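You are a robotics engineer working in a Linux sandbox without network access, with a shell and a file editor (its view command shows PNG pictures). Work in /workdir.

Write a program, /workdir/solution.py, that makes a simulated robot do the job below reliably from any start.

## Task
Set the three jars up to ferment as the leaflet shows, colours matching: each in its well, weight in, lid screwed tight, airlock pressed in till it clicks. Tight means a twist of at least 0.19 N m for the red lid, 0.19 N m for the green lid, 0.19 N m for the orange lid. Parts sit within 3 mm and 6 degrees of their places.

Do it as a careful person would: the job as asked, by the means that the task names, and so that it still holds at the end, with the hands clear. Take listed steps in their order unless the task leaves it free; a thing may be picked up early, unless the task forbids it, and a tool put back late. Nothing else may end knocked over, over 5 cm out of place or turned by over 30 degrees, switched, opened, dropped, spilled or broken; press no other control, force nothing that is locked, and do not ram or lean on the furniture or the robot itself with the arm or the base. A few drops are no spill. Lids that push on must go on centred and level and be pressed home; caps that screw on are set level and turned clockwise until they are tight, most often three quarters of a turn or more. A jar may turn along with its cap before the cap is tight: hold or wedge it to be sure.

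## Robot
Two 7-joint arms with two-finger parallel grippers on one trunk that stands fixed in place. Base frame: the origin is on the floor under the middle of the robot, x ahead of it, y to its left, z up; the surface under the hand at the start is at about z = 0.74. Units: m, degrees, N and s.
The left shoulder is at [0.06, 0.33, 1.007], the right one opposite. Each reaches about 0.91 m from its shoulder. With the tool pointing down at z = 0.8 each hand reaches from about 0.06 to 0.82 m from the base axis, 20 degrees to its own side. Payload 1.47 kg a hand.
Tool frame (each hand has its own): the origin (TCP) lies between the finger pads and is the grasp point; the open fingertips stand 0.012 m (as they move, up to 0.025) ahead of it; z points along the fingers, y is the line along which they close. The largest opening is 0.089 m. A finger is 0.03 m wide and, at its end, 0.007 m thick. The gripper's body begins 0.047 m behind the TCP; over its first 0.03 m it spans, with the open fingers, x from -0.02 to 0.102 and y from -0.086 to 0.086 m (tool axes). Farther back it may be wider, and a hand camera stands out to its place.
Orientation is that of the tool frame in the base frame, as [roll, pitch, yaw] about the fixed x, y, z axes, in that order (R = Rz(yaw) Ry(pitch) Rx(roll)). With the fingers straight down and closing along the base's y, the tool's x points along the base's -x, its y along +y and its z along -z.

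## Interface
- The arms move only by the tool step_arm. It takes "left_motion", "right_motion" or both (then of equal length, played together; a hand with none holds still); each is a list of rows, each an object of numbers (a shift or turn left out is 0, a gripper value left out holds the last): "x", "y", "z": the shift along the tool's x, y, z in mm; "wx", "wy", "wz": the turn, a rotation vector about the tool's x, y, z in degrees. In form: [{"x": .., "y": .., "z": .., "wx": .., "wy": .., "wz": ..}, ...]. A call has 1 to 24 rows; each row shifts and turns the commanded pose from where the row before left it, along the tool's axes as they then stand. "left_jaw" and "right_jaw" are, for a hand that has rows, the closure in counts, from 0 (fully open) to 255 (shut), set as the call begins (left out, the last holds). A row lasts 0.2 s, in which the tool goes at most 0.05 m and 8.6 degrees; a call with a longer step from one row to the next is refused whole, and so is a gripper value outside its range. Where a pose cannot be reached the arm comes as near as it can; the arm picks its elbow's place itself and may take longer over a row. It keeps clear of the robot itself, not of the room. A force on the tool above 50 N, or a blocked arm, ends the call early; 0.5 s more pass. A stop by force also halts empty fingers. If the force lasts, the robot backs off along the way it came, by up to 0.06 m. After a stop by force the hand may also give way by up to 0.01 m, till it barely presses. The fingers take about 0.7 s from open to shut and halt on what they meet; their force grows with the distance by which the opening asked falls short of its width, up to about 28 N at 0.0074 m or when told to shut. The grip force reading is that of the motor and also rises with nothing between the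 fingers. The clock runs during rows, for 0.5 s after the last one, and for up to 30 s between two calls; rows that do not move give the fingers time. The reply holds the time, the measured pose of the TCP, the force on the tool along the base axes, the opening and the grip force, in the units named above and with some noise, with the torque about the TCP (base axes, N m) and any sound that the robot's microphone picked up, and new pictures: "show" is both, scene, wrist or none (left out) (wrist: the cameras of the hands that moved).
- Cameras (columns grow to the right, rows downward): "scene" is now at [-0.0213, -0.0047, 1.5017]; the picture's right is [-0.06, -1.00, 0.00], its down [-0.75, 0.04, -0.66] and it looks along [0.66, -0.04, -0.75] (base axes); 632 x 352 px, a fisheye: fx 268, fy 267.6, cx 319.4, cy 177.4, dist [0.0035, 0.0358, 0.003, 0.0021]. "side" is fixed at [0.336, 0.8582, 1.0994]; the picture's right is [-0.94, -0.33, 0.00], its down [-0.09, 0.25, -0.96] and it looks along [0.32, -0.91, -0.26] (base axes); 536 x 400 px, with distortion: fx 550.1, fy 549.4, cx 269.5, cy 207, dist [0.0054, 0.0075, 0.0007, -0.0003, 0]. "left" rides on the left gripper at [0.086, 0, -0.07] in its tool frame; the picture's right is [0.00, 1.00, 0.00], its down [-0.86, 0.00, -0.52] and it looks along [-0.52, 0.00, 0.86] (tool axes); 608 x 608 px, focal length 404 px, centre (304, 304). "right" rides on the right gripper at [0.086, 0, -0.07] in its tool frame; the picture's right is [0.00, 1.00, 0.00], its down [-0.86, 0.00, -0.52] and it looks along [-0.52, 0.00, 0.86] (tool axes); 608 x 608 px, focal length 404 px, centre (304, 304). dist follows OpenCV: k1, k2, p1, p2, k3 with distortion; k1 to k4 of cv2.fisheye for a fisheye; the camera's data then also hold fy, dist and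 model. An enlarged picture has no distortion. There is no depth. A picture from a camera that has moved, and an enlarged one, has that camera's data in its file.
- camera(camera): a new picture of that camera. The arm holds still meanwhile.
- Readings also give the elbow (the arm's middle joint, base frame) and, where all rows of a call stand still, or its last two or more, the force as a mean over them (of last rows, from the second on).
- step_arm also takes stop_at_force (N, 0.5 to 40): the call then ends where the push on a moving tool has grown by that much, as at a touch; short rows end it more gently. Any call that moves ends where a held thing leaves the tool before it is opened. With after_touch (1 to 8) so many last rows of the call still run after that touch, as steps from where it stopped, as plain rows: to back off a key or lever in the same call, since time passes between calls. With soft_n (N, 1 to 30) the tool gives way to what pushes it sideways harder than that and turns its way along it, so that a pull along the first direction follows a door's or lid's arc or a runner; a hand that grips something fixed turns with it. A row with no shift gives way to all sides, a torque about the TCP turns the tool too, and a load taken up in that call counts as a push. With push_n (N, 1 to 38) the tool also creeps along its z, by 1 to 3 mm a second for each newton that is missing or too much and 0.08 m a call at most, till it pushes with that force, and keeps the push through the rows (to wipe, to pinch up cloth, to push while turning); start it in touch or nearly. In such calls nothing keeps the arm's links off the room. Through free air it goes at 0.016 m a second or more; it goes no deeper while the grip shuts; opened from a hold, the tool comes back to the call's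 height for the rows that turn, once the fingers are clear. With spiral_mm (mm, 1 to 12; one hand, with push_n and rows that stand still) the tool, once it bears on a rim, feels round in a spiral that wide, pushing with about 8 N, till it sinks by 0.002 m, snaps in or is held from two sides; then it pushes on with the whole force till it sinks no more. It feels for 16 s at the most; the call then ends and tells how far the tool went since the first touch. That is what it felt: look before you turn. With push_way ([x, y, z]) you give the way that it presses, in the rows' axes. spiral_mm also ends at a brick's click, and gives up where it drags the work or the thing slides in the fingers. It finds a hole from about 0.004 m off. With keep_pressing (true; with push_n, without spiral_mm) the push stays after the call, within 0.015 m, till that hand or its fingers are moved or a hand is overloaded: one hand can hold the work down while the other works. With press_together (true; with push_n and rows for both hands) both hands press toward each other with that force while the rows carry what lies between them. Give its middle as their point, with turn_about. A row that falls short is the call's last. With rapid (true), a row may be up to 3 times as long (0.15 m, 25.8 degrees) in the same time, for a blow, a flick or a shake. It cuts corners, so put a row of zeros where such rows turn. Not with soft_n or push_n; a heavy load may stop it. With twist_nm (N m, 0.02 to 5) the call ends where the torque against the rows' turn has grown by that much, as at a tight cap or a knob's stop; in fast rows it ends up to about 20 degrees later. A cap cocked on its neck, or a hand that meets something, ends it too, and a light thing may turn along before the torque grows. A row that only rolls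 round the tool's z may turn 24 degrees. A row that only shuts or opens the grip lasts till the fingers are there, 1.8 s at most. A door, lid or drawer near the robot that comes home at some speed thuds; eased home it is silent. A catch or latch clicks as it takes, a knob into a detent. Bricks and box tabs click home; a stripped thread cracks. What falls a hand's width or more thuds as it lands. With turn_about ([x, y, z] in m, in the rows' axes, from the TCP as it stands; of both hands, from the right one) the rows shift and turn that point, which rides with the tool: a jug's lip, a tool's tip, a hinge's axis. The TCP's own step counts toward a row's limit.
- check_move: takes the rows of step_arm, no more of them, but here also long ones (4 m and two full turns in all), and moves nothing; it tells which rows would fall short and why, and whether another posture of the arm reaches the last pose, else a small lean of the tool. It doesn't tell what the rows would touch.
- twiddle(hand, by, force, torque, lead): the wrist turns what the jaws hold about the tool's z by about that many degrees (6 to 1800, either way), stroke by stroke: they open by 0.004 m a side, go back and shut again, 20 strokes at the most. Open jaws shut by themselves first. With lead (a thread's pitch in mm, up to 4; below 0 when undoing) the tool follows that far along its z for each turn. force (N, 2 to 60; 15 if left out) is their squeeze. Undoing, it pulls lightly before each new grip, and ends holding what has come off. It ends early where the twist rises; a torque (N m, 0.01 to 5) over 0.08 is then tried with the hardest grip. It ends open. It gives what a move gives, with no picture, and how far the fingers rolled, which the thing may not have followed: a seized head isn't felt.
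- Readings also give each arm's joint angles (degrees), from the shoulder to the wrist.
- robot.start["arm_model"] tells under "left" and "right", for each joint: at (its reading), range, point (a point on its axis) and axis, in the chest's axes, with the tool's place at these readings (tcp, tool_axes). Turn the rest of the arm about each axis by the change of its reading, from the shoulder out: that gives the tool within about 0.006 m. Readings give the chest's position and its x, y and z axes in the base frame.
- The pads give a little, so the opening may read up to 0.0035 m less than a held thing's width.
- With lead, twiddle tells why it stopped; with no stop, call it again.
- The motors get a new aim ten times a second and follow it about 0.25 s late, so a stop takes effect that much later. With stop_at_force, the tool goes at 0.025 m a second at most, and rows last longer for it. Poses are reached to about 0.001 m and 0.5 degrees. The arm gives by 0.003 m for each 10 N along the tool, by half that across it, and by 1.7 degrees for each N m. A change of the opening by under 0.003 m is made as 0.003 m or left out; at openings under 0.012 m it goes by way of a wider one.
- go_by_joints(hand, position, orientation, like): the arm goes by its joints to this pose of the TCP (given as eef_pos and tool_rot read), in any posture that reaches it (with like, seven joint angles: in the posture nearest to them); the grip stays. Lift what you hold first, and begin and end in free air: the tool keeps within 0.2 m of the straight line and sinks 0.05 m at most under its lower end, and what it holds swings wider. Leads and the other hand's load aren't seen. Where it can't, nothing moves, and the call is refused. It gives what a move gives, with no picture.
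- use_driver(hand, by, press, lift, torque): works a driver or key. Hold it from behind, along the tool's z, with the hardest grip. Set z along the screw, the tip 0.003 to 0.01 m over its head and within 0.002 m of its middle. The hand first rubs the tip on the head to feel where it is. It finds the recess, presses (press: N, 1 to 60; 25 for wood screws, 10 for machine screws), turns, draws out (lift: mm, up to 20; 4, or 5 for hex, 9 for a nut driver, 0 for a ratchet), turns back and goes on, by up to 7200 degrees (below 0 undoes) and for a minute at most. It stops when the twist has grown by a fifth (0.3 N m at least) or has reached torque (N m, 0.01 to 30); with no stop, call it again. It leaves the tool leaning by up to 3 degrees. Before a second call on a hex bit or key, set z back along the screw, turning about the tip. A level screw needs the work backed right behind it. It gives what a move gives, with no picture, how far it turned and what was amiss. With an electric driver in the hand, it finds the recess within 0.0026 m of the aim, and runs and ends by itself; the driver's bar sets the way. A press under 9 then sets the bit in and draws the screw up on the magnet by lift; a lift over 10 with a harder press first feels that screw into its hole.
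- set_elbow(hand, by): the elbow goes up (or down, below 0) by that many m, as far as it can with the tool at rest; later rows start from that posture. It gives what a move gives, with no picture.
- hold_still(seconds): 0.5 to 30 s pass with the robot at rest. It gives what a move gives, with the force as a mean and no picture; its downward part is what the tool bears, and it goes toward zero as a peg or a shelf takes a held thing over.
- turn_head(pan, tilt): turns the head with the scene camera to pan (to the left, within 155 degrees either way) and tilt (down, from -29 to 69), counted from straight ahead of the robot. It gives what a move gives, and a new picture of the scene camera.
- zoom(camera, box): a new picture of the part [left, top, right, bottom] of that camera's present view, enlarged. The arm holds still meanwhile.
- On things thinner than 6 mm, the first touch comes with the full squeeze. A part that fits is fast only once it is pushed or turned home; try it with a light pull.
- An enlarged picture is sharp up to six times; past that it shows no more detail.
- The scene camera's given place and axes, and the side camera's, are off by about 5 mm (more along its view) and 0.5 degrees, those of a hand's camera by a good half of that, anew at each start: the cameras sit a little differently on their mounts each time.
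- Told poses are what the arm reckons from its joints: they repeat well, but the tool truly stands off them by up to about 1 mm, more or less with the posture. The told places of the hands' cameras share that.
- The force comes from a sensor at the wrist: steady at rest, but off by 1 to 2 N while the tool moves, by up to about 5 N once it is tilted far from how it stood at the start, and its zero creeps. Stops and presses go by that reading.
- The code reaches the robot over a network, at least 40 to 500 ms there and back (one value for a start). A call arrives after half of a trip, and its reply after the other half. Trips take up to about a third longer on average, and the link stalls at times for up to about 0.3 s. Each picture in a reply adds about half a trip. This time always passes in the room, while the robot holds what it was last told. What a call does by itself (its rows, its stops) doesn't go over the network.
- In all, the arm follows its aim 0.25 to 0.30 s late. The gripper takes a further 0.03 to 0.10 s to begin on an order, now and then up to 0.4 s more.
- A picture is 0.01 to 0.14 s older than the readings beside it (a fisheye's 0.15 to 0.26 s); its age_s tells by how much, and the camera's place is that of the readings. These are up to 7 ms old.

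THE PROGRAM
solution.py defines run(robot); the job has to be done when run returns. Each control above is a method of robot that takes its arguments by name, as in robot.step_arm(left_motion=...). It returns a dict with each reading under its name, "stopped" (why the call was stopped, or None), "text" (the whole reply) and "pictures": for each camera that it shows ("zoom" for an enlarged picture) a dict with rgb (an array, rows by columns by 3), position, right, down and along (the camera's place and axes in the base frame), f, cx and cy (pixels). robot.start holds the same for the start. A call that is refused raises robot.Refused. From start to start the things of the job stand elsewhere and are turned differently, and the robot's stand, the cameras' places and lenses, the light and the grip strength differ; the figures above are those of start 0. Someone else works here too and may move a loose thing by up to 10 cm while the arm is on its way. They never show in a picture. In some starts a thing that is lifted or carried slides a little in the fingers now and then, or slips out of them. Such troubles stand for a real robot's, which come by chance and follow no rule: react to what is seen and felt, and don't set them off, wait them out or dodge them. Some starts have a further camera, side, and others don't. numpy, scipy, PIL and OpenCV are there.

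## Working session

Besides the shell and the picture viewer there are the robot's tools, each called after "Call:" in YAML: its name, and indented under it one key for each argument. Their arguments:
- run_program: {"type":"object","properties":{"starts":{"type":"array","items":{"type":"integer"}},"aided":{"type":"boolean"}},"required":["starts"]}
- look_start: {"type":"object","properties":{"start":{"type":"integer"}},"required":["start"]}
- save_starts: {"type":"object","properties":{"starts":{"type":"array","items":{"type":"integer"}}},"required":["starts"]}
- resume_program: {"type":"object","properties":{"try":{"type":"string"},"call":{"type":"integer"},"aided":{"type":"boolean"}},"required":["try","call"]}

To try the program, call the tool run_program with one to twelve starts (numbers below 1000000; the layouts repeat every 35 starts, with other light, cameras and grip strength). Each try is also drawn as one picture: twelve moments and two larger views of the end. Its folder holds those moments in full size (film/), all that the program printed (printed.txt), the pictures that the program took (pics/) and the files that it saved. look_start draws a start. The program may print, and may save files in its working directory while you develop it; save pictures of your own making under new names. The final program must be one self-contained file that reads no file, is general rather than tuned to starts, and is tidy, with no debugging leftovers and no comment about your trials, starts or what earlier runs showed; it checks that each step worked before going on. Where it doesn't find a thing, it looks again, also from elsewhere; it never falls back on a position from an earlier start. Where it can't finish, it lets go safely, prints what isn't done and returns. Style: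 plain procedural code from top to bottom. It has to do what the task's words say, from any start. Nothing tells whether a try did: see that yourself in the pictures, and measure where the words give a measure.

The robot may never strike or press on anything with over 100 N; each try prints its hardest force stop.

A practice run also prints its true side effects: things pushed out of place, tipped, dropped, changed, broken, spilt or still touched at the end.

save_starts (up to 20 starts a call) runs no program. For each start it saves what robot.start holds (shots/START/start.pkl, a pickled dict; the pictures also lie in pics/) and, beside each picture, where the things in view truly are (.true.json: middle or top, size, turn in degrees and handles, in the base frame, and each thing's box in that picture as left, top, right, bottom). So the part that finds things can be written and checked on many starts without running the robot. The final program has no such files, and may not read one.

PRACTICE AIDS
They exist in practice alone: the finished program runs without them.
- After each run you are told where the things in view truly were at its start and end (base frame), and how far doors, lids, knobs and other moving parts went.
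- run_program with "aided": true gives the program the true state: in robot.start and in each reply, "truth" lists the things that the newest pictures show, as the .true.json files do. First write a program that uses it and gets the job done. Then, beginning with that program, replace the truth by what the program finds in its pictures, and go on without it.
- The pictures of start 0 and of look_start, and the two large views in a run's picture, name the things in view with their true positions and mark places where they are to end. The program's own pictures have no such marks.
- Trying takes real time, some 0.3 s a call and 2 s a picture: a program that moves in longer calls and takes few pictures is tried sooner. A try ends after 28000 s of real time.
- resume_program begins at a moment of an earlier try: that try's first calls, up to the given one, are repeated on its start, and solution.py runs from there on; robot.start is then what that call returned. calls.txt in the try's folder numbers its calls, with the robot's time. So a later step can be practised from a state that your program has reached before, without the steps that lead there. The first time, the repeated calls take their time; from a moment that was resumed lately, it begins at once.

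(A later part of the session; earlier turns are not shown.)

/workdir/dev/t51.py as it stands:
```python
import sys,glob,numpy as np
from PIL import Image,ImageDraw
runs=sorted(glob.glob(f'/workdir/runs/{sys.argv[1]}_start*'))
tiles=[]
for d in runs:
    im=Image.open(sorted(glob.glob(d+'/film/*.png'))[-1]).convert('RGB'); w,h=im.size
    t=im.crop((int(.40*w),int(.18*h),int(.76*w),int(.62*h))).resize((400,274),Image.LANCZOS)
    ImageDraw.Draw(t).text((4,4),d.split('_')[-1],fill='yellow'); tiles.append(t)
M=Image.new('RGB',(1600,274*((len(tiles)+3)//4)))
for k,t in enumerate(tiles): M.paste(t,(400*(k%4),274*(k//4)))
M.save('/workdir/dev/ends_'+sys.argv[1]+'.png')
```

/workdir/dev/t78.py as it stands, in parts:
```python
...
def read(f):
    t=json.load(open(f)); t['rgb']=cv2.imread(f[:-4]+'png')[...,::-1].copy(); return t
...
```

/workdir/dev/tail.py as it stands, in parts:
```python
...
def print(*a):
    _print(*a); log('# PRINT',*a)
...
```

View /workdir/dev/ends_074.png

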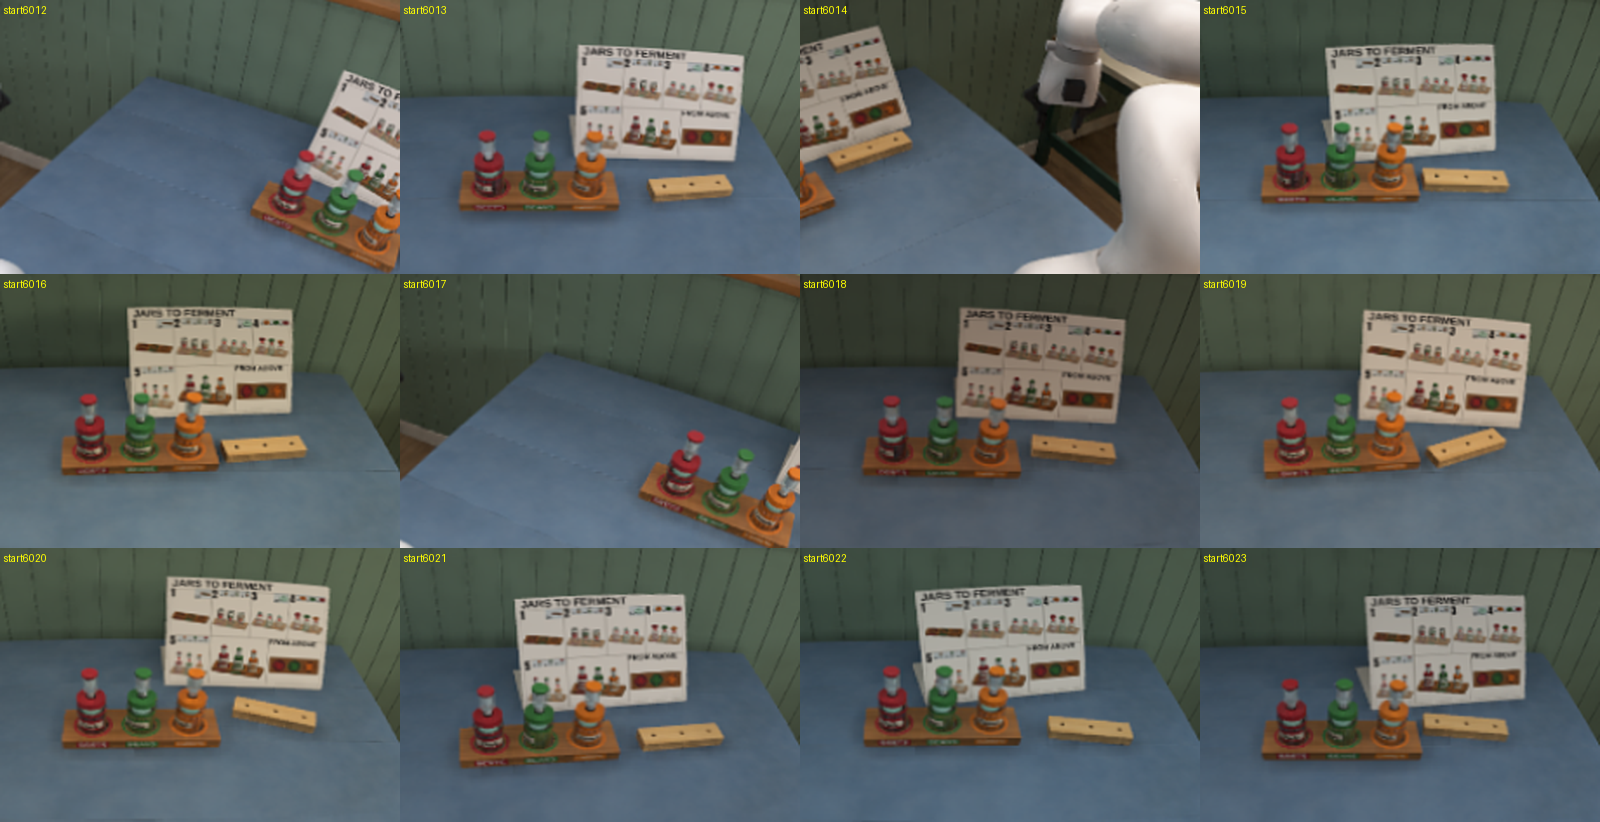

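View /workdir/runs/074_start6014/film.png

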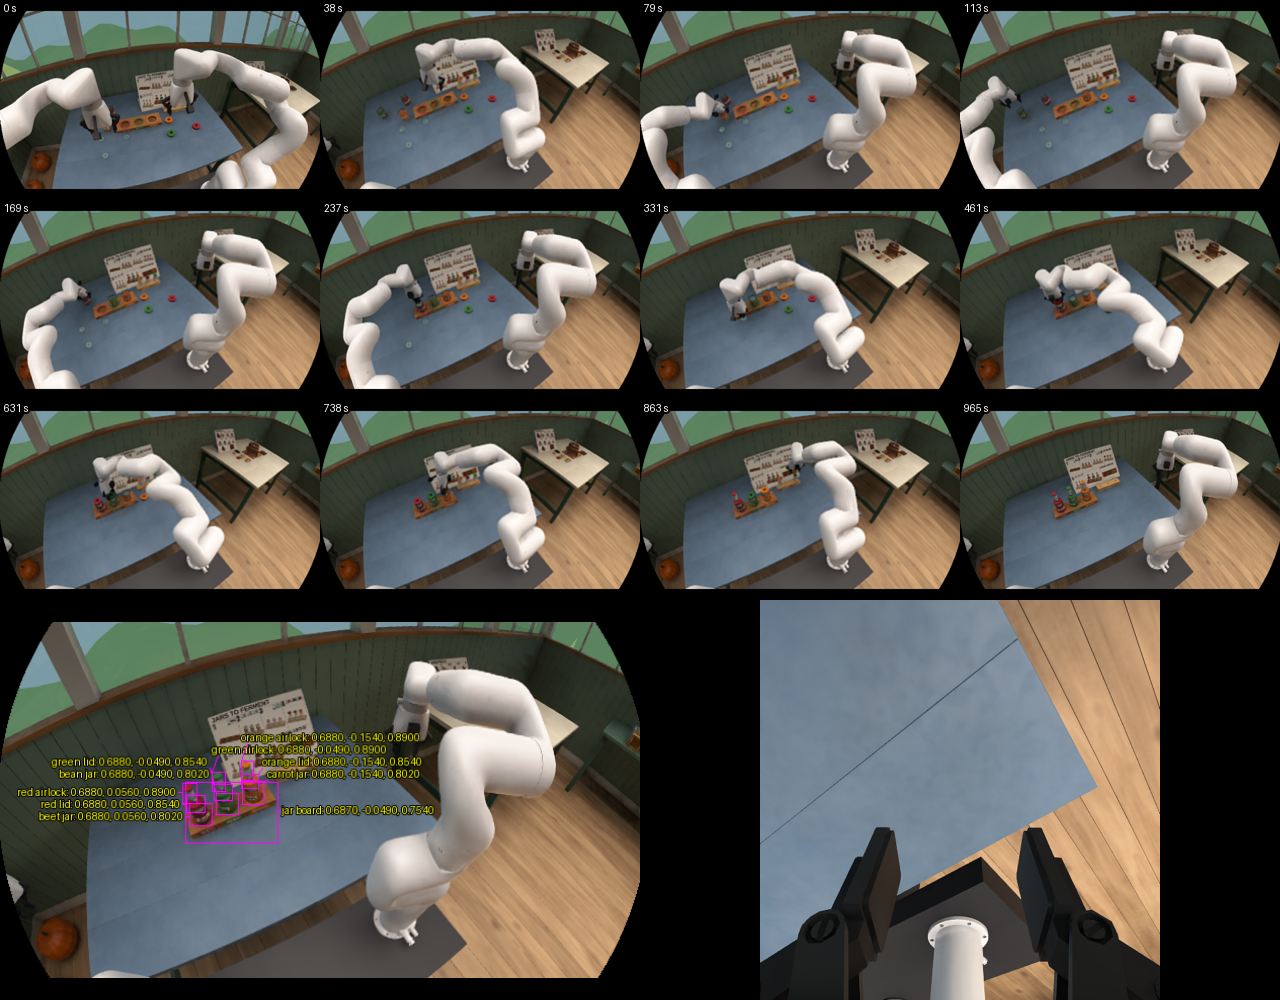

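Call:
run_program:
  starts: [6024,6025,6026,6027,6028,6029,6030,6031,6032,6033,6034,6035]

```text
start 6024: the program ran to its end; ended at 1130 s after 591 calls; force stops 0; side effects: none; picture: runs/075_start6024/film.png
truly, at the start (base frame, m): jar board middle [0.685, -0.05, 0.754], turned -90.0 degrees; beet jar middle [0.807, 0.297, 0.794], turned -118.0 degrees; glass weight middle [0.482, 0.294, 0.751], turned -129.0 degrees; bean jar middle [0.661, 0.299, 0.794], turned -125.0 degrees; glass weight middle [0.572, 0.256, 0.751], turned -92.0 degrees; carrot jar middle [0.708, 0.175, 0.794], turned -99.0 degrees; glass weight middle [0.543, 0.183, 0.751], turned -111.0 degrees; red lid middle [0.605, -0.448, 0.75], turned -66.0 degrees; red airlock middle [0.704, -0.353, 0.793], turned -97.0 degrees; green lid middle [0.569, -0.332, 0.75], turned -86.0 degrees; green airlock middle [0.695, -0.422, 0.793], turned -97.0 degrees; orange lid middle [0.565, -0.202, 0.75], turned -109.0 degrees; orange airlock middle [0.712, -0.283, 0.793], turned -97.0 degrees; airlock stand middle [0.704, -0.353, 0.754], turned -97.0 degrees
truly, at the end (base frame, m): jar board middle [0.687, -0.049, 0.754], turned -90.0 degrees; beet jar middle [0.688, 0.057, 0.802], turned -145.0 degrees; glass weight middle [0.687, -0.048, 0.829], turned 177.0 degrees; bean jar middle [0.688, -0.048, 0.802], turned -159.0 degrees; glass weight middle [0.688, 0.057, 0.829], turned -103.0 degrees; carrot jar middle [0.688, -0.154, 0.802], turned -114.0 degrees; glass weight middle [0.687, -0.154, 0.829], turned -153.0 degrees; red lid middle [0.688, 0.057, 0.854], turned -77.0 degrees; red airlock middle [0.688, 0.057, 0.89], turned -125.0 degrees; green lid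 middle [0.688, -0.048, 0.854], turned -135.0 degrees; green airlock middle [0.688, -0.048, 0.89], turned -57.0 degrees; orange lid middle [0.688, -0.154, 0.854], turned -153.0 degrees; orange airlock middle [0.688, -0.154, 0.89], turned -111.0 degrees; airlock stand middle [0.703, -0.353, 0.754], turned -97.0 degrees
The orange lid: it is no longer there.
All three jars are set up.

start 6025: the program ran to its end; ended at 1093 s after 599 calls; force stops 0; side effects: none; picture: runs/075_start6025/film.png
truly, at the start (base frame, m): jar board middle [0.685, -0.05, 0.754], turned -90.0 degrees; beet jar middle [0.866, 0.218, 0.794], turned -49.0 degrees; glass weight middle [0.617, 0.293, 0.751], turned -126.0 degrees; bean jar middle [0.714, 0.328, 0.794], turned -86.0 degrees; glass weight middle [0.487, 0.106, 0.751], turned -115.0 degrees; carrot jar middle [0.676, 0.186, 0.794], turned -93.0 degrees; glass weight middle [0.562, 0.088, 0.751], turned -120.0 degrees; red lid middle [0.593, -0.463, 0.75], turned -108.0 degrees; red airlock middle [0.756, -0.336, 0.793], turned -90.0 degrees; green lid middle [0.539, -0.335, 0.75], turned -77.0 degrees; green airlock middle [0.757, -0.406, 0.793], turned -90.0 degrees; orange lid middle [0.667, -0.298, 0.75], turned -102.0 degrees; orange airlock middle [0.756, -0.266, 0.793], turned -90.0 degrees; airlock stand middle [0.756, -0.336, 0.754], turned -90.0 degrees
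truly, at the end (base frame, m): jar board middle [0.687, -0.049, 0.754], turned -90.0 degrees; beet jar middle [0.688, 0.056, 0.802], turned -67.0 degrees; glass weight middle [0.688, 0.055, 0.829], turned -158.0 degrees; bean jar middle [0.688, -0.049, 0.802], turned -124.0 degrees; glass weight middle [0.686, -0.153, 0.829], turned -150.0 degrees; carrot jar middle [0.687, -0.153, 0.802], turned -121.0 degrees; glass weight middle [0.688, -0.048, 0.829], turned -135.0 degrees; red lid middle [0.688, 0.056, 0.854], turned -108.0 degrees; red airlock middle [0.688, 0.056, 0.89], turned 3.0 degrees; green lid middle [0.688, -0.049, 0.854], turned -101.0 degrees; green airlock middle [0.688, -0.049, 0.89], turned -64.0 degrees; orange lid middle [0.687, -0.153, 0.854], turned 80.0 degrees; orange airlock middle [0.687, -0.153, 0.89], turned -59.0 degrees
All three jars are set up.

start 6026: the program ran to its end; ended at 1114 s after 560 calls; force stops 0; side effects: none; picture: runs/075_start6026/film.png
truly, at the start (base frame, m): jar board middle [0.723, -0.047, 0.754], turned -84.0 degrees; beet jar middle [0.816, 0.284, 0.794], turned -49.0 degrees; glass weight middle [0.589, 0.301, 0.751], turned -93.0 degrees; bean jar middle [0.721, 0.389, 0.794], turned -86.0 degrees; glass weight middle [0.492, 0.143, 0.751], turned -96.0 degrees; carrot jar middle [0.662, 0.231, 0.794], turned -96.0 degrees; glass weight middle [0.552, 0.073, 0.751], turned -125.0 degrees; red lid middle [0.445, -0.32, 0.75], turned -122.0 degrees; red airlock middle [0.707, -0.345, 0.793], turned -86.0 degrees; green lid middle [0.601, -0.372, 0.75], turned -77.0 degrees; green airlock middle [0.712, -0.415, 0.793], turned -86.0 degrees; orange lid middle [0.505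, -0.135, 0.75], turned -122.0 degrees; orange airlock middle [0.701, -0.276, 0.793], turned -86.0 degrees
truly, at the end (base frame, m): jar board middle [0.727, -0.047, 0.754], turned -84.0 degrees; beet jar middle [0.716, 0.059, 0.802], turned -75.0 degrees; glass weight middle [0.716, 0.059, 0.829], turned -150.0 degrees; bean jar middle [0.727, -0.046, 0.802], turned -117.0 degrees; glass weight middle [0.727, -0.046, 0.829], turned -122.0 degrees; carrot jar middle [0.739, -0.151, 0.802], turned -125.0 degrees; glass weight middle [0.74, -0.151, 0.829], turned -164.0 degrees; red lid middle [0.716, 0.059, 0.854], turned -142.0 degrees; red airlock middle [0.716, 0.059, 0.89], turned 5.0 degrees; green lid middle [0.727, -0.046, 0.854], turned -68.0 degrees; green airlock middle [0.727, -0.046, 0.89], turned -62.0 degrees; orange lid middle [0.739, -0.151, 0.854], turned 175.0 degrees; orange airlock middle [0.739, -0.151, 0.89], turned -70.0 degrees
The red weight: the fingers did not close on it.
All three jars are set up.

start 6027: the program ran to its end; ended at 959 s after 534 calls; force stops 0; side effects: none; picture: runs/075_start6027/film.png
truly, at the start (base frame, m): jar board middle [0.685, -0.05, 0.754], turned -90.0 degrees; beet jar middle [0.854, 0.179, 0.794], turned -82.0 degrees; glass weight middle [0.543, 0.327, 0.751], turned -86.0 degrees; bean jar middle [0.789, 0.372, 0.794], turned -88.0 degrees; glass weight middle [0.49, 0.206, 0.751], turned -54.0 degrees; carrot jar middle [0.66, 0.201, 0.794], turned -82.0 degrees; glass weight middle [0.554, 0.015, 0.751], turned -50.0 degrees; red lid middle [0.562, -0.454, 0.75], turned -98.0 degrees; red airlock middle [0.727, -0.398, 0.793], turned -95.0 degrees; green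 lid middle [0.549, -0.354, 0.75], turned -67.0 degrees; green airlock middle [0.721, -0.468, 0.793], turned -95.0 degrees; orange lid middle [0.51, -0.226, 0.75], turned -111.0 degrees; orange airlock middle [0.734, -0.329, 0.793], turned -95.0 degrees
truly, at the end (base frame, m): jar board middle [0.687, -0.049, 0.754], turned -90.0 degrees; beet jar middle [0.687, 0.056, 0.802], turned -99.0 degrees; glass weight middle [0.687, 0.057, 0.829], turned -117.0 degrees; bean jar middle [0.686, -0.048, 0.802], turned -124.0 degrees; glass weight middle [0.686, -0.048, 0.829], turned -80.0 degrees; carrot jar middle [0.687, -0.153, 0.802], turned -111.0 degrees; glass weight middle [0.688, -0.153, 0.829], turned -102.0 degrees; red lid middle [0.687, 0.056, 0.854], turned -81.0 degrees; red airlock middle [0.687, 0.056, 0.89], turned -3.0 degrees; green lid middle [0.686, -0.048, 0.854], turned -87.0 degrees; green airlock middle [0.686, -0.048, 0.89], turned -56.0 degrees; orange lid middle [0.687, -0.153, 0.854], turned -160.0 degrees; orange airlock middle [0.687, -0.153, 0.89], turned -80.0 degrees; airlock stand middle [0.727, -0.398, 0.754], turned -95.0 degrees
All three jars are set up.

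start 6028: the program ran to its end; ended at 1069 s after 582 calls; force stops 0; side effects: none; picture: runs/075_start6028/film.png
truly, at the start (base frame, m): jar board middle [0.701, -0.048, 0.754], turned -89.0 degrees; beet jar middle [0.818, 0.167, 0.794], turned -74.0 degrees; glass weight middle [0.467, 0.237, 0.751], turned -91.0 degrees; bean jar middle [0.831, 0.309, 0.794], turned -57.0 degrees; glass weight middle [0.539, 0.262, 0.751], turned -72.0 degrees; carrot jar middle [0.673, 0.223, 0.794], turned -98.0 degrees; glass weight middle [0.59, 0.184, 0.751], turned -58.0 degrees; red lid middle [0.454, -0.346, 0.75], turned -128.0 degrees; red airlock middle [0.694, -0.401, 0.793], turned -100.0 degrees; green lid middle [0.555, -0.378, 0.75], turned -77.0 degrees; green airlock middle [0.682, -0.47, 0.793], turned -100.0 degrees; orange lid middle [0.597, -0.135, 0.75], turned -118.0 degrees; orange airlock middle [0.707, -0.332, 0.793], turned -100.0 degrees; airlock stand middle [0.694, -0.401, 0.754], turned -100.0 degrees; leaflet middle [0.957, -0.31, 0.873], turned -103.0 degrees
truly, at the end (base frame, m): jar board middle [0.703, -0.047, 0.754], turned -89.0 degrees; beet jar middle [0.701, 0.059, 0.802], turned -94.0 degrees; glass weight middle [0.707, -0.152, 0.829], turned -144.0 degrees; bean jar middle [0.702, -0.047, 0.802], turned -100.0 degrees; glass weight middle [0.7, 0.059, 0.829], turned -93.0 degrees; carrot jar middle [0.706, -0.152, 0.802], turned -125.0 degrees; glass weight middle [0.7, -0.048, 0.829], turned -100.0 degrees; red lid middle [0.701, 0.059, 0.854], turned -147.0 degrees; red airlock middle [0.701, 0.059, 0.89], turned -115.0 degrees; green lid middle [0.702, -0.047, 0.854], turned -118.0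 degrees; green airlock middle [0.702, -0.047, 0.89], turned -61.0 degrees; orange lid middle [0.706, -0.152, 0.854], turned 48.0 degrees; orange airlock middle [0.706, -0.152, 0.89], turned -86.0 degrees; airlock stand middle [0.694, -0.401, 0.754], turned -100.0 degrees
All three jars are set up.

start 6029: the program ran to its end; ended at 1051 s after 595 calls; force stops 0; side effects: none; picture: runs/075_start6029/film.png
truly, at the start (base frame, m): jar board middle [0.726, -0.051, 0.754], turned -91.0 degrees; beet jar middle [0.804, 0.31, 0.794], turned -80.0 degrees; glass weight middle [0.525, 0.325, 0.751], turned -93.0 degrees; bean jar middle [0.646, 0.392, 0.794], turned -123.0 degrees; glass weight middle [0.562, 0.233, 0.751], turned -91.0 degrees; carrot jar middle [0.751, 0.215, 0.794], turned -96.0 degrees; glass weight middle [0.488, 0.037, 0.751], turned -85.0 degrees; red lid middle [0.439, -0.377, 0.75], turned -111.0 degrees; red airlock middle [0.738, -0.363, 0.793], turned -89.0 degrees; green lid middle [0.616, -0.345, 0.75], turned -101.0 degrees; green airlock middle [0.74, -0.433, 0.793], turned -89.0 degrees; orange lid middle [0.537, -0.226, 0.75], turned -87.0 degrees; orange airlock middle [0.736, -0.293, 0.793], turned -89.0 degrees
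truly, at the end (base frame, m): jar board middle [0.727, -0.05, 0.754], turned -91.0 degrees; beet jar middle [0.73, 0.055, 0.802], turned -114.0 degrees; glass weight middle [0.729, 0.054, 0.829], turned -126.0 degrees; bean jar middle [0.728, -0.049, 0.802], turned -164.0 degrees; glass weight middle [0.728, -0.05, 0.829], turned -127.0 degrees; carrot jar middle [0.726, -0.155, 0.802], turned -138.0 degrees; glass weight middle [0.726, -0.154, 0.829], turned -121.0 degrees; red lid middle [0.73, 0.055, 0.854], turned -131.0 degrees; red airlock middle [0.73, 0.055, 0.89], turned 0.0 degrees; green lid middle [0.728, -0.049, 0.854], turned -131.0 degrees; green airlock middle [0.728, -0.049, 0.89], turned -51.0 degrees; orange lid middle [0.726, -0.155, 0.854], turned -133.0 degrees; orange airlock middle [0.726, -0.155, 0.89], turned -74.0 degrees
All three jars are set up.

start 6030: the program ran to its end; ended at 980 s after 575 calls; force stops 0; side effects: none; picture: runs/075_start6030/film.png
truly, at the start (base frame, m): jar board middle [0.722, -0.059, 0.754], turned -90.0 degrees; beet jar middle [0.836, 0.237, 0.794], turned -53.0 degrees; glass weight middle [0.45, 0.264, 0.751], turned -59.0 degrees; bean jar middle [0.693, 0.292, 0.794], turned -72.0 degrees; glass weight middle [0.588, 0.253, 0.751], turned -100.0 degrees; carrot jar middle [0.707, 0.172, 0.794], turned -98.0 degrees; glass weight middle [0.542, 0.029, 0.751], turned -106.0 degrees; red lid middle [0.494, -0.393, 0.75], turned -122.0 degrees; red airlock middle [0.732, -0.361, 0.793], turned -69.0 degrees; green lid middle [0.615, -0.38, 0.75], turned -84.0 degrees; green airlock middle [0.757, -0.427, 0.793], turned -69.0 degrees; orange lid middle [0.566, -0.134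, 0.75], turned -57.0 degrees; orange airlock middle [0.708, -0.296, 0.793], turned -69.0 degrees; airlock stand middle [0.732, -0.361, 0.754], turned -69.0 degrees
truly, at the end (base frame, m): jar board middle [0.724, -0.058, 0.754], turned -90.0 degrees; beet jar middle [0.724, 0.048, 0.802], turned -82.0 degrees; glass weight middle [0.725, -0.058, 0.829], turned -102.0 degrees; bean jar middle [0.725, -0.057, 0.802], turned -113.0 degrees; glass weight middle [0.724, 0.048, 0.829], turned -113.0 degrees; carrot jar middle [0.725, -0.162, 0.802], turned -85.0 degrees; glass weight middle [0.725, -0.162, 0.829], turned -124.0 degrees; red lid middle [0.724, 0.048, 0.854], turned -123.0 degrees; red airlock middle [0.724, 0.048, 0.89], turned 5.0 degrees; green lid middle [0.725, -0.057, 0.854], turned -80.0 degrees; green airlock middle [0.725, -0.057, 0.89], turned -33.0 degrees; orange lid middle [0.725, -0.162, 0.854], turned -99.0 degrees; orange airlock middle [0.725, -0.162, 0.89], turned -55.0 degrees
All three jars are set up.

start 6031: the program ran to its end; ended at 1138 s after 593 calls; force stops 0; side effects: none; picture: runs/075_start6031/film.png
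truly, at the start (base frame, m): jar board middle [0.685, -0.05, 0.754], turned -90.0 degrees; beet jar middle [0.866, 0.288, 0.794], turned -93.0 degrees; glass weight middle [0.585, 0.315, 0.751], turned -86.0 degrees; bean jar middle [0.745, 0.387, 0.794], turned -82.0 degrees; glass weight middle [0.511, 0.218, 0.751], turned -87.0 degrees; carrot jar middle [0.807, 0.092, 0.794], turned -66.0 degrees; glass weight middle [0.675, 0.227, 0.751], turned -61.0 degrees; red lid middle [0.501, -0.376, 0.75], turned -75.0 degrees; red airlock middle [0.756, -0.375, 0.793], turned -70.0 degrees; green lid middle [0.632, -0.373, 0.75], turned -108.0 degrees; green airlock middle [0.78, -0.441, 0.793], turned -70.0 degrees; orange lid middle [0.529, -0.212, 0.75], turned -78.0 degrees; orange airlock middle [0.732, -0.309, 0.793], turned -70.0 degrees
truly, at the end (base frame, m): jar board middle [0.686, -0.049, 0.754], turned -90.0 degrees; beet jar middle [0.686, 0.057, 0.802], turned -125.0 degrees; glass weight middle [0.686, -0.049, 0.829], turned -140.0 degrees; bean jar middle [0.686, -0.049, 0.802], turned -121.0 degrees; glass weight middle [0.686, -0.154, 0.829], turned -129.0 degrees; carrot jar middle [0.686, -0.154, 0.802], turned -81.0 degrees; glass weight middle [0.686, 0.056, 0.829], turned -77.0 degrees; red lid middle [0.686, 0.057, 0.854], turned -93.0 degrees; red airlock middle [0.686, 0.057, 0.89], turned 6.0 degrees; green lid middle [0.686, -0.049, 0.854], turned -104.0 degrees; green airlock middle [0.686, -0.049, 0.89], turned -31.0 degrees; orange lid middle [0.686, -0.154, 0.854], turned -130.0 degrees; orange airlock middle [0.686, -0.154, 0.89], turned -54.0 degrees
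All three jars are set up.

start 6032: the program ran to its end; ended at 1248 s after 612 calls; force stops 0; side effects: none; picture: runs/075_start6032/film.png
truly, at the start (base frame, m): jar board middle [0.685, -0.05, 0.754], turned -90.0 degrees; beet jar middle [0.876, 0.27, 0.794], turned -47.0 degrees; glass weight middle [0.675, 0.242, 0.751], turned -74.0 degrees; bean jar middle [0.637, 0.409, 0.794], turned -114.0 degrees; glass weight middle [0.501, 0.239, 0.751], turned -85.0 degrees; carrot jar middle [0.827, 0.108, 0.794], turned -68.0 degrees; glass weight middle [0.503, 0.097, 0.751], turned -80.0 degrees; red lid middle [0.645, -0.493, 0.75], turned -92.0 degrees; red airlock middle [0.74, -0.364, 0.793], turned -80.0 degrees; green lid middle [0.607, -0.379, 0.75], turned -53.0 degrees; green airlock middle [0.752, -0.433, 0.793], turned -80.0 degrees; orange lid middle [0.521, -0.201, 0.75], turned -65.0 degrees; orange airlock middle [0.728, -0.295, 0.793], turned -80.0 degrees
truly, at the end (base frame, m): jar board middle [0.688, -0.049, 0.754], turned -90.0 degrees; beet jar middle [0.688, 0.057, 0.802], turned -82.0 degrees; glass weight middle [0.687, 0.057, 0.829], turned -94.0 degrees; bean jar middle [0.689, -0.049, 0.802], turned -165.0 degrees; glass weight middle [0.689, -0.048, 0.829], turned -113.0 degrees; carrot jar middle [0.689, -0.153, 0.802], turned -96.0 degrees; glass weight middle [0.69, -0.154, 0.829], turned -108.0 degrees; red lid middle [0.688, 0.057, 0.854], turned -98.0 degrees; red airlock middle [0.688, 0.057, 0.89], turned 12.0 degrees; green lid middle [0.689, -0.049, 0.854], turned -37.0 degrees; green airlock middle [0.689, -0.049, 0.89], turned -38.0 degrees; orange lid middle [0.689, -0.153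, 0.854], turned -109.0 degrees; orange airlock middle [0.689, -0.153, 0.89], turned -65.0 degrees
The orange weight: it slipped out of the fingers.
All three jars are set up.

start 6033: the program ran to its end; ended at 1062 s after 594 calls; force stops 0; side effects: none; picture: runs/075_start6033/film.png
truly, at the start (base frame, m): jar board middle [0.698, -0.043, 0.754], turned -87.0 degrees; beet jar middle [0.85, 0.201, 0.794], turned -87.0 degrees; glass weight middle [0.591, 0.315, 0.751], turned -92.0 degrees; bean jar middle [0.666, 0.41, 0.794], turned -122.0 degrees; glass weight middle [0.663, 0.224, 0.751], turned -117.0 degrees; carrot jar middle [0.751, 0.198, 0.794], turned -84.0 degrees; glass weight middle [0.525, 0.172, 0.751], turned -100.0 degrees; red lid middle [0.564, -0.423, 0.75], turned -98.0 degrees; red airlock middle [0.716, -0.398, 0.793], turned -104.0 degrees; green lid middle [0.489, -0.292, 0.75], turned -68.0 degrees; green airlock middle [0.7, -0.466, 0.793], turned -104.0 degrees; orange lid middle [0.575, -0.195, 0.75], turned -114.0 degrees; orange airlock middle [0.733, -0.33, 0.793], turned -104.0 degrees
truly, at the end (base frame, m): jar board middle [0.701, -0.042, 0.754], turned -87.0 degrees; beet jar middle [0.696, 0.063, 0.802], turned -104.0 degrees; glass weight middle [0.696, 0.063, 0.829], turned -122.0 degrees; bean jar middle [0.702, -0.042, 0.802], turned -157.0 degrees; glass weight middle [0.703, -0.043, 0.829], turned -159.0 degrees; carrot jar middle [0.707, -0.147, 0.802], turned -108.0 degrees; glass weight middle [0.707, -0.147, 0.829], turned -133.0 degrees; red lid middle [0.696, 0.063, 0.854], turned -97.0 degrees; red airlock middle [0.696, 0.063, 0.89], turned -116.0 degrees; green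 lid middle [0.702, -0.042, 0.854], turned -88.0 degrees; green airlock middle [0.702, -0.042, 0.89], turned -65.0 degrees; orange lid middle [0.707, -0.147, 0.854], turned -123.0 degrees; orange airlock middle [0.707, -0.147, 0.89], turned -88.0 degrees; airlock stand middle [0.716, -0.398, 0.754], turned -104.0 degrees
All three jars are set up.

start 6034: the program ran to its end; ended at 1149 s after 564 calls; force stops 0; side effects: none; picture: runs/075_start6034/film.png
truly, at the start (base frame, m): jar board middle [0.705, -0.047, 0.754], turned -87.0 degrees; beet jar middle [0.82, 0.27, 0.794], turned -88.0 degrees; glass weight middle [0.706, 0.366, 0.751], turned -117.0 degrees; bean jar middle [0.817, 0.402, 0.794], turned -80.0 degrees; glass weight middle [0.603, 0.279, 0.751], turned -64.0 degrees; carrot jar middle [0.7, 0.229, 0.794], turned -123.0 degrees; glass weight middle [0.507, 0.117, 0.751], turned -88.0 degrees; red lid middle [0.448, -0.343, 0.75], turned -69.0 degrees; red airlock middle [0.725, -0.342, 0.793], turned -83.0 degrees; green lid middle [0.578, -0.346, 0.75], turned -126.0 degrees; green airlock middle [0.733, -0.411, 0.793], turned -83.0 degrees; orange lid middle [0.549, -0.195, 0.75], turned -98.0 degrees; orange airlock middle [0.717, -0.272, 0.793], turned -83.0 degrees; airlock stand middle [0.725, -0.342, 0.754], turned -83.0 degrees
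truly, at the end (base frame, m): jar board middle [0.706, -0.046, 0.754], turned -87.0 degrees; beet jar middle [0.701, 0.06, 0.802], turned -117.0 degrees; glass weight middle [0.701, 0.061, 0.829], turned -146.0 degrees; bean jar middle [0.706, -0.045, 0.802], turned -119.0 degrees; glass weight middle [0.706, -0.045, 0.829], turned -126.0 degrees; carrot jar middle [0.711, -0.15, 0.802], turned -147.0 degrees; glass weight middle [0.711, -0.149, 0.829], turned -121.0 degrees; red lid middle [0.701, 0.06, 0.854], turned -79.0 degrees; red airlock middle [0.701, 0.06, 0.89], turned 8.0 degrees; green lid middle [0.706, -0.045, 0.854], turned -149.0 degrees; green airlock middle [0.706, -0.045, 0.89], turned -59.0 degrees; orange lid middle [0.711, -0.15, 0.854], turned -139.0 degrees; orange airlock middle [0.711, -0.15, 0.89], turned -98.0 degrees
All three jars are set up.

start 6035: the program ran to its end; ended at 1228 s after 573 calls; force stops 0; side effects: none; picture: runs/075_start6035/film.png
truly, at the start (base frame, m): jar board middle [0.721, -0.048, 0.754], turned -90.0 degrees; beet jar middle [0.846, 0.23, 0.794], turned -86.0 degrees; glass weight middle [0.503, 0.299, 0.751], turned -84.0 degrees; bean jar middle [0.695, 0.322, 0.794], turned -63.0 degrees; glass weight middle [0.481, 0.183, 0.751], turned -116.0 degrees; carrot jar middle [0.724, 0.187, 0.794], turned -117.0 degrees; glass weight middle [0.613, 0.057, 0.751], turned -108.0 degrees; red lid middle [0.457, -0.339, 0.75], turned -63.0 degrees; red airlock middle [0.741, -0.402, 0.793], turned -99.0 degrees; green lid middle [0.64, -0.374, 0.75], turned -62.0 degrees; green airlock middle [0.73, -0.471, 0.793], turned -99.0 degrees; orange lid middle [0.557, -0.268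, 0.75], turned -99.0 degrees; orange airlock middle [0.752, -0.333, 0.793], turned -99.0 degrees; airlock stand middle [0.741, -0.402, 0.754], turned -99.0 degrees; leaflet middle [0.94, -0.143, 0.873], turned -98.0 degrees
truly, at the end (base frame, m): jar board middle [0.723, -0.046, 0.754], turned -90.0 degrees; beet jar middle [0.723, 0.06, 0.802], turned -113.0 degrees; glass weight middle [0.725, 0.06, 0.829], turned -111.0 degrees; bean jar middle [0.723, -0.046, 0.802], turned -97.0 degrees; glass weight middle [0.722, -0.149, 0.829], turned -152.0 degrees; carrot jar middle [0.722, -0.15, 0.802], turned -157.0 degrees; glass weight middle [0.723, -0.047, 0.829], turned 104.0 degrees; red lid middle [0.723, 0.06, 0.854], turned -76.0 degrees; red airlock middle [0.723, 0.06, 0.89], turned -129.0 degrees; green lid middle [0.723, -0.046, 0.854], turned -113.0 degrees; green airlock middle [0.723, -0.046, 0.89], turned -59.0 degrees; orange lid middle [0.722, -0.15, 0.854], turned -134.0 degrees; orange airlock middle [0.722, -0.15, 0.89], turned -86.0 degrees
All three jars are set up.
```

```bash
cd /workdir/dev; python3 t51.py 075; cd ..; cmp solution.py dev/final_074.py && cmp solution.py runs/075_start6035/solution.py && echo "tested file is in place"; grep -nE "open\(|pickle|truth|imwrite|np\.load|sleep" solution.py; grep -niE "#.*(trial|start [0-9]|earlier|debug|todo)" solution.py; grep -n "^import\|^from\|print(" solution.py; python3 - <<'E'
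import ast,re
s=open('solution.py').read(); t=ast.parse(s)
names=[n.name for n in t.body if isinstance(n,(ast.FunctionDef,ast.ClassDef))]+[x.id for n in t.body if isinstance(n,ast.Assign) for g in n.targets for x in ast.walk(g) if isinstance(x,ast.Name)]
print('unused:',[n for n in names if len(re.findall(r'\b'+n+r'\b',s))<2])
E
```

```text
tested file is in place
2:import itertools
3:import math
5:import cv2
6:import numpy as np
7:from scipy.optimize import least_squares
8:from scipy.spatial.transform import Rotation
1241:            print(f"It could not be put on a free spot: {trouble}.")
1500:            print(f"The {thing['colour']} {thing['kind']}: {trouble}.")
1515:            print(f"Starting this anew: {trouble}.")
1526:            print(f"The {hand} hand could not be parked: {trouble}.")
1553:        print(f"Stopping: {trouble}.")
1557:    print("Not done: " + "; ".join(left) + "." if left else "All three jars are set up.")
unused: ['run']
```

View /workdir/dev/ends_075.png

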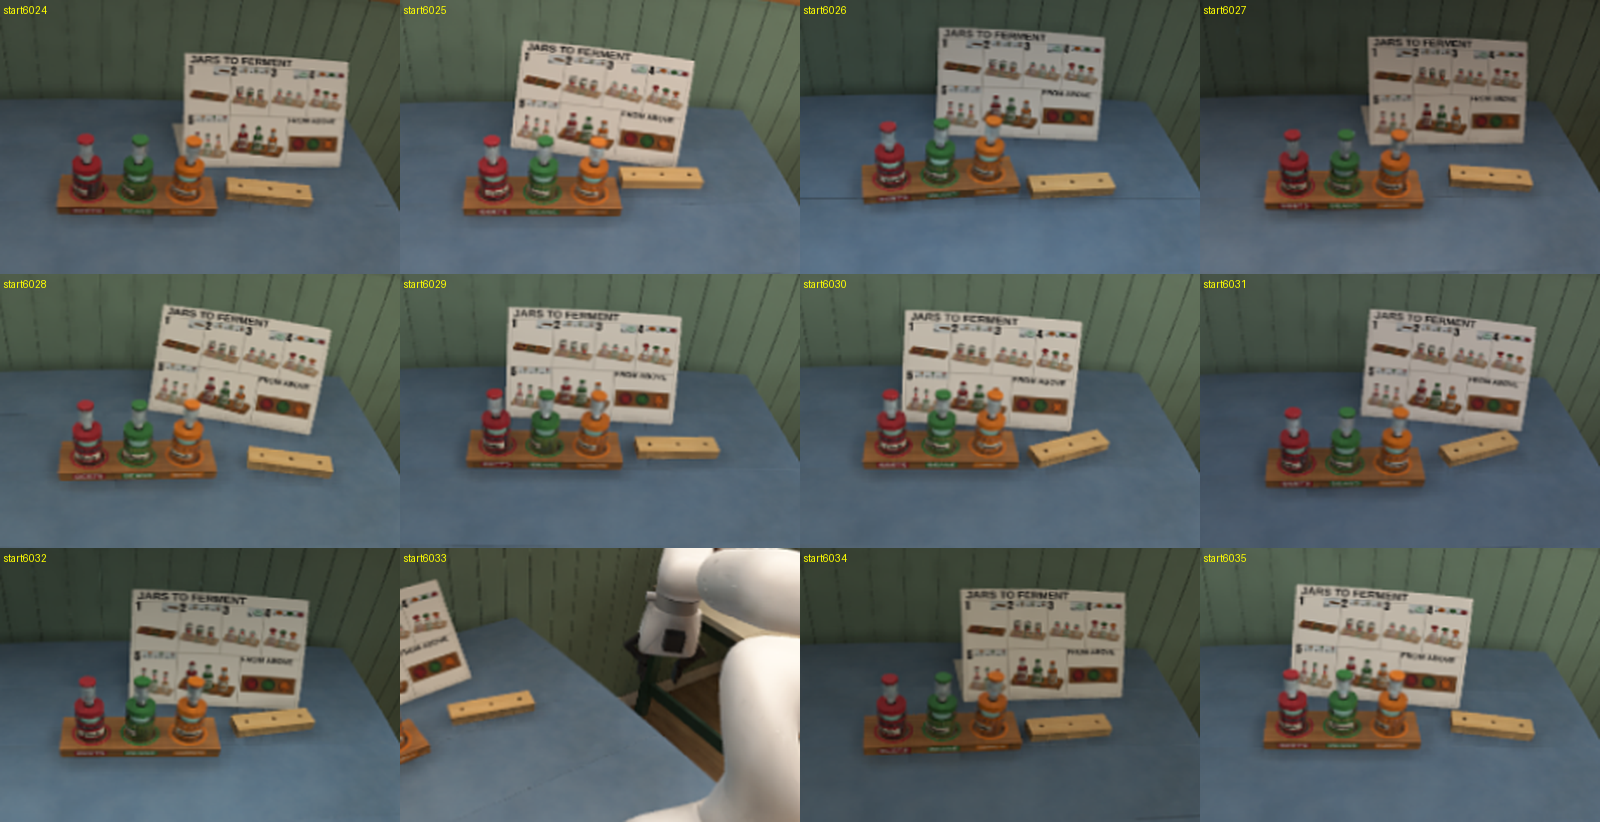

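View /workdir/runs/075_start6033/film.png

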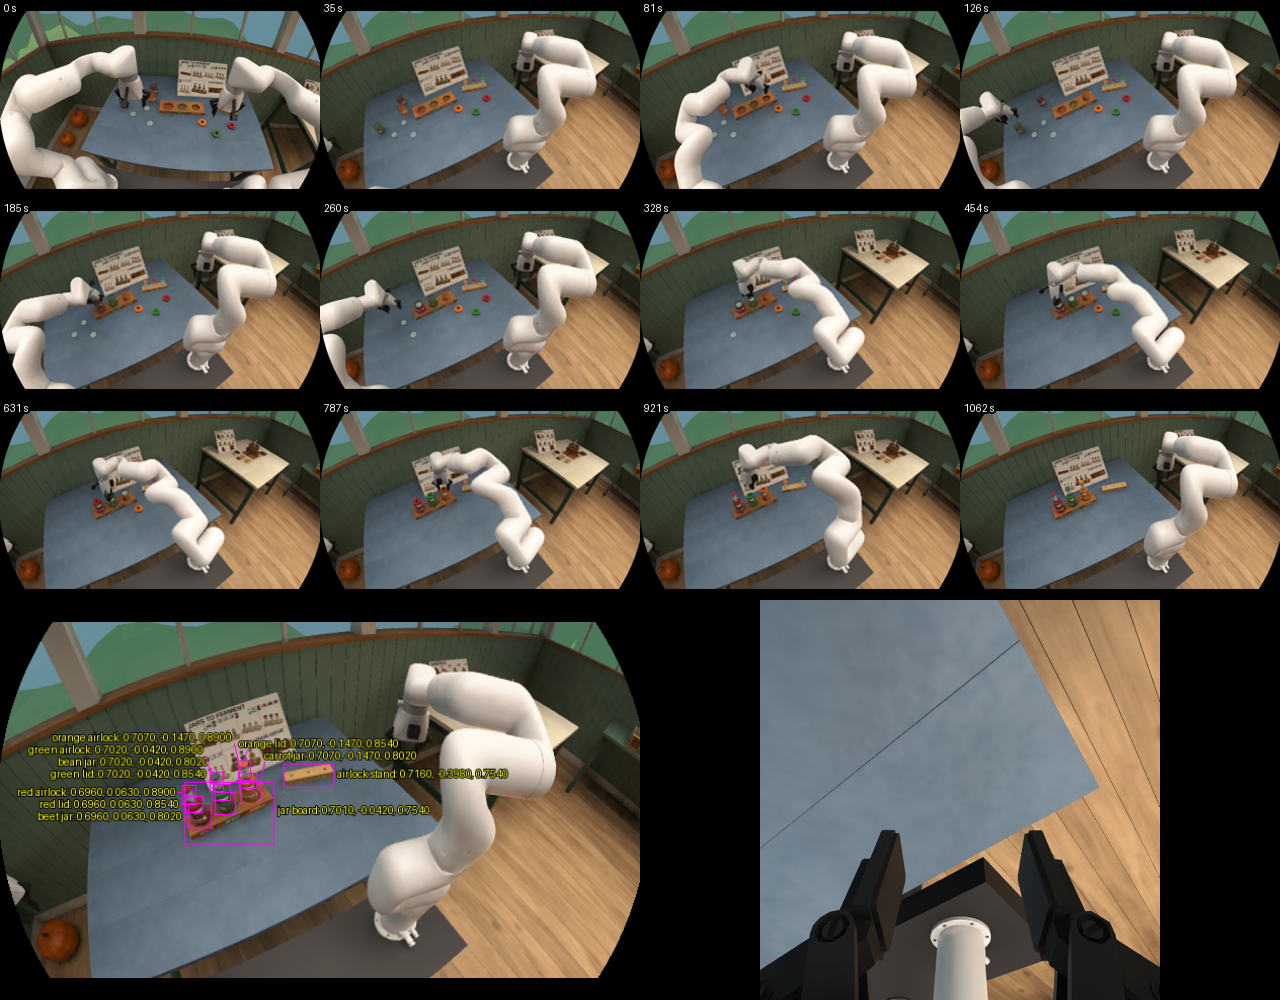

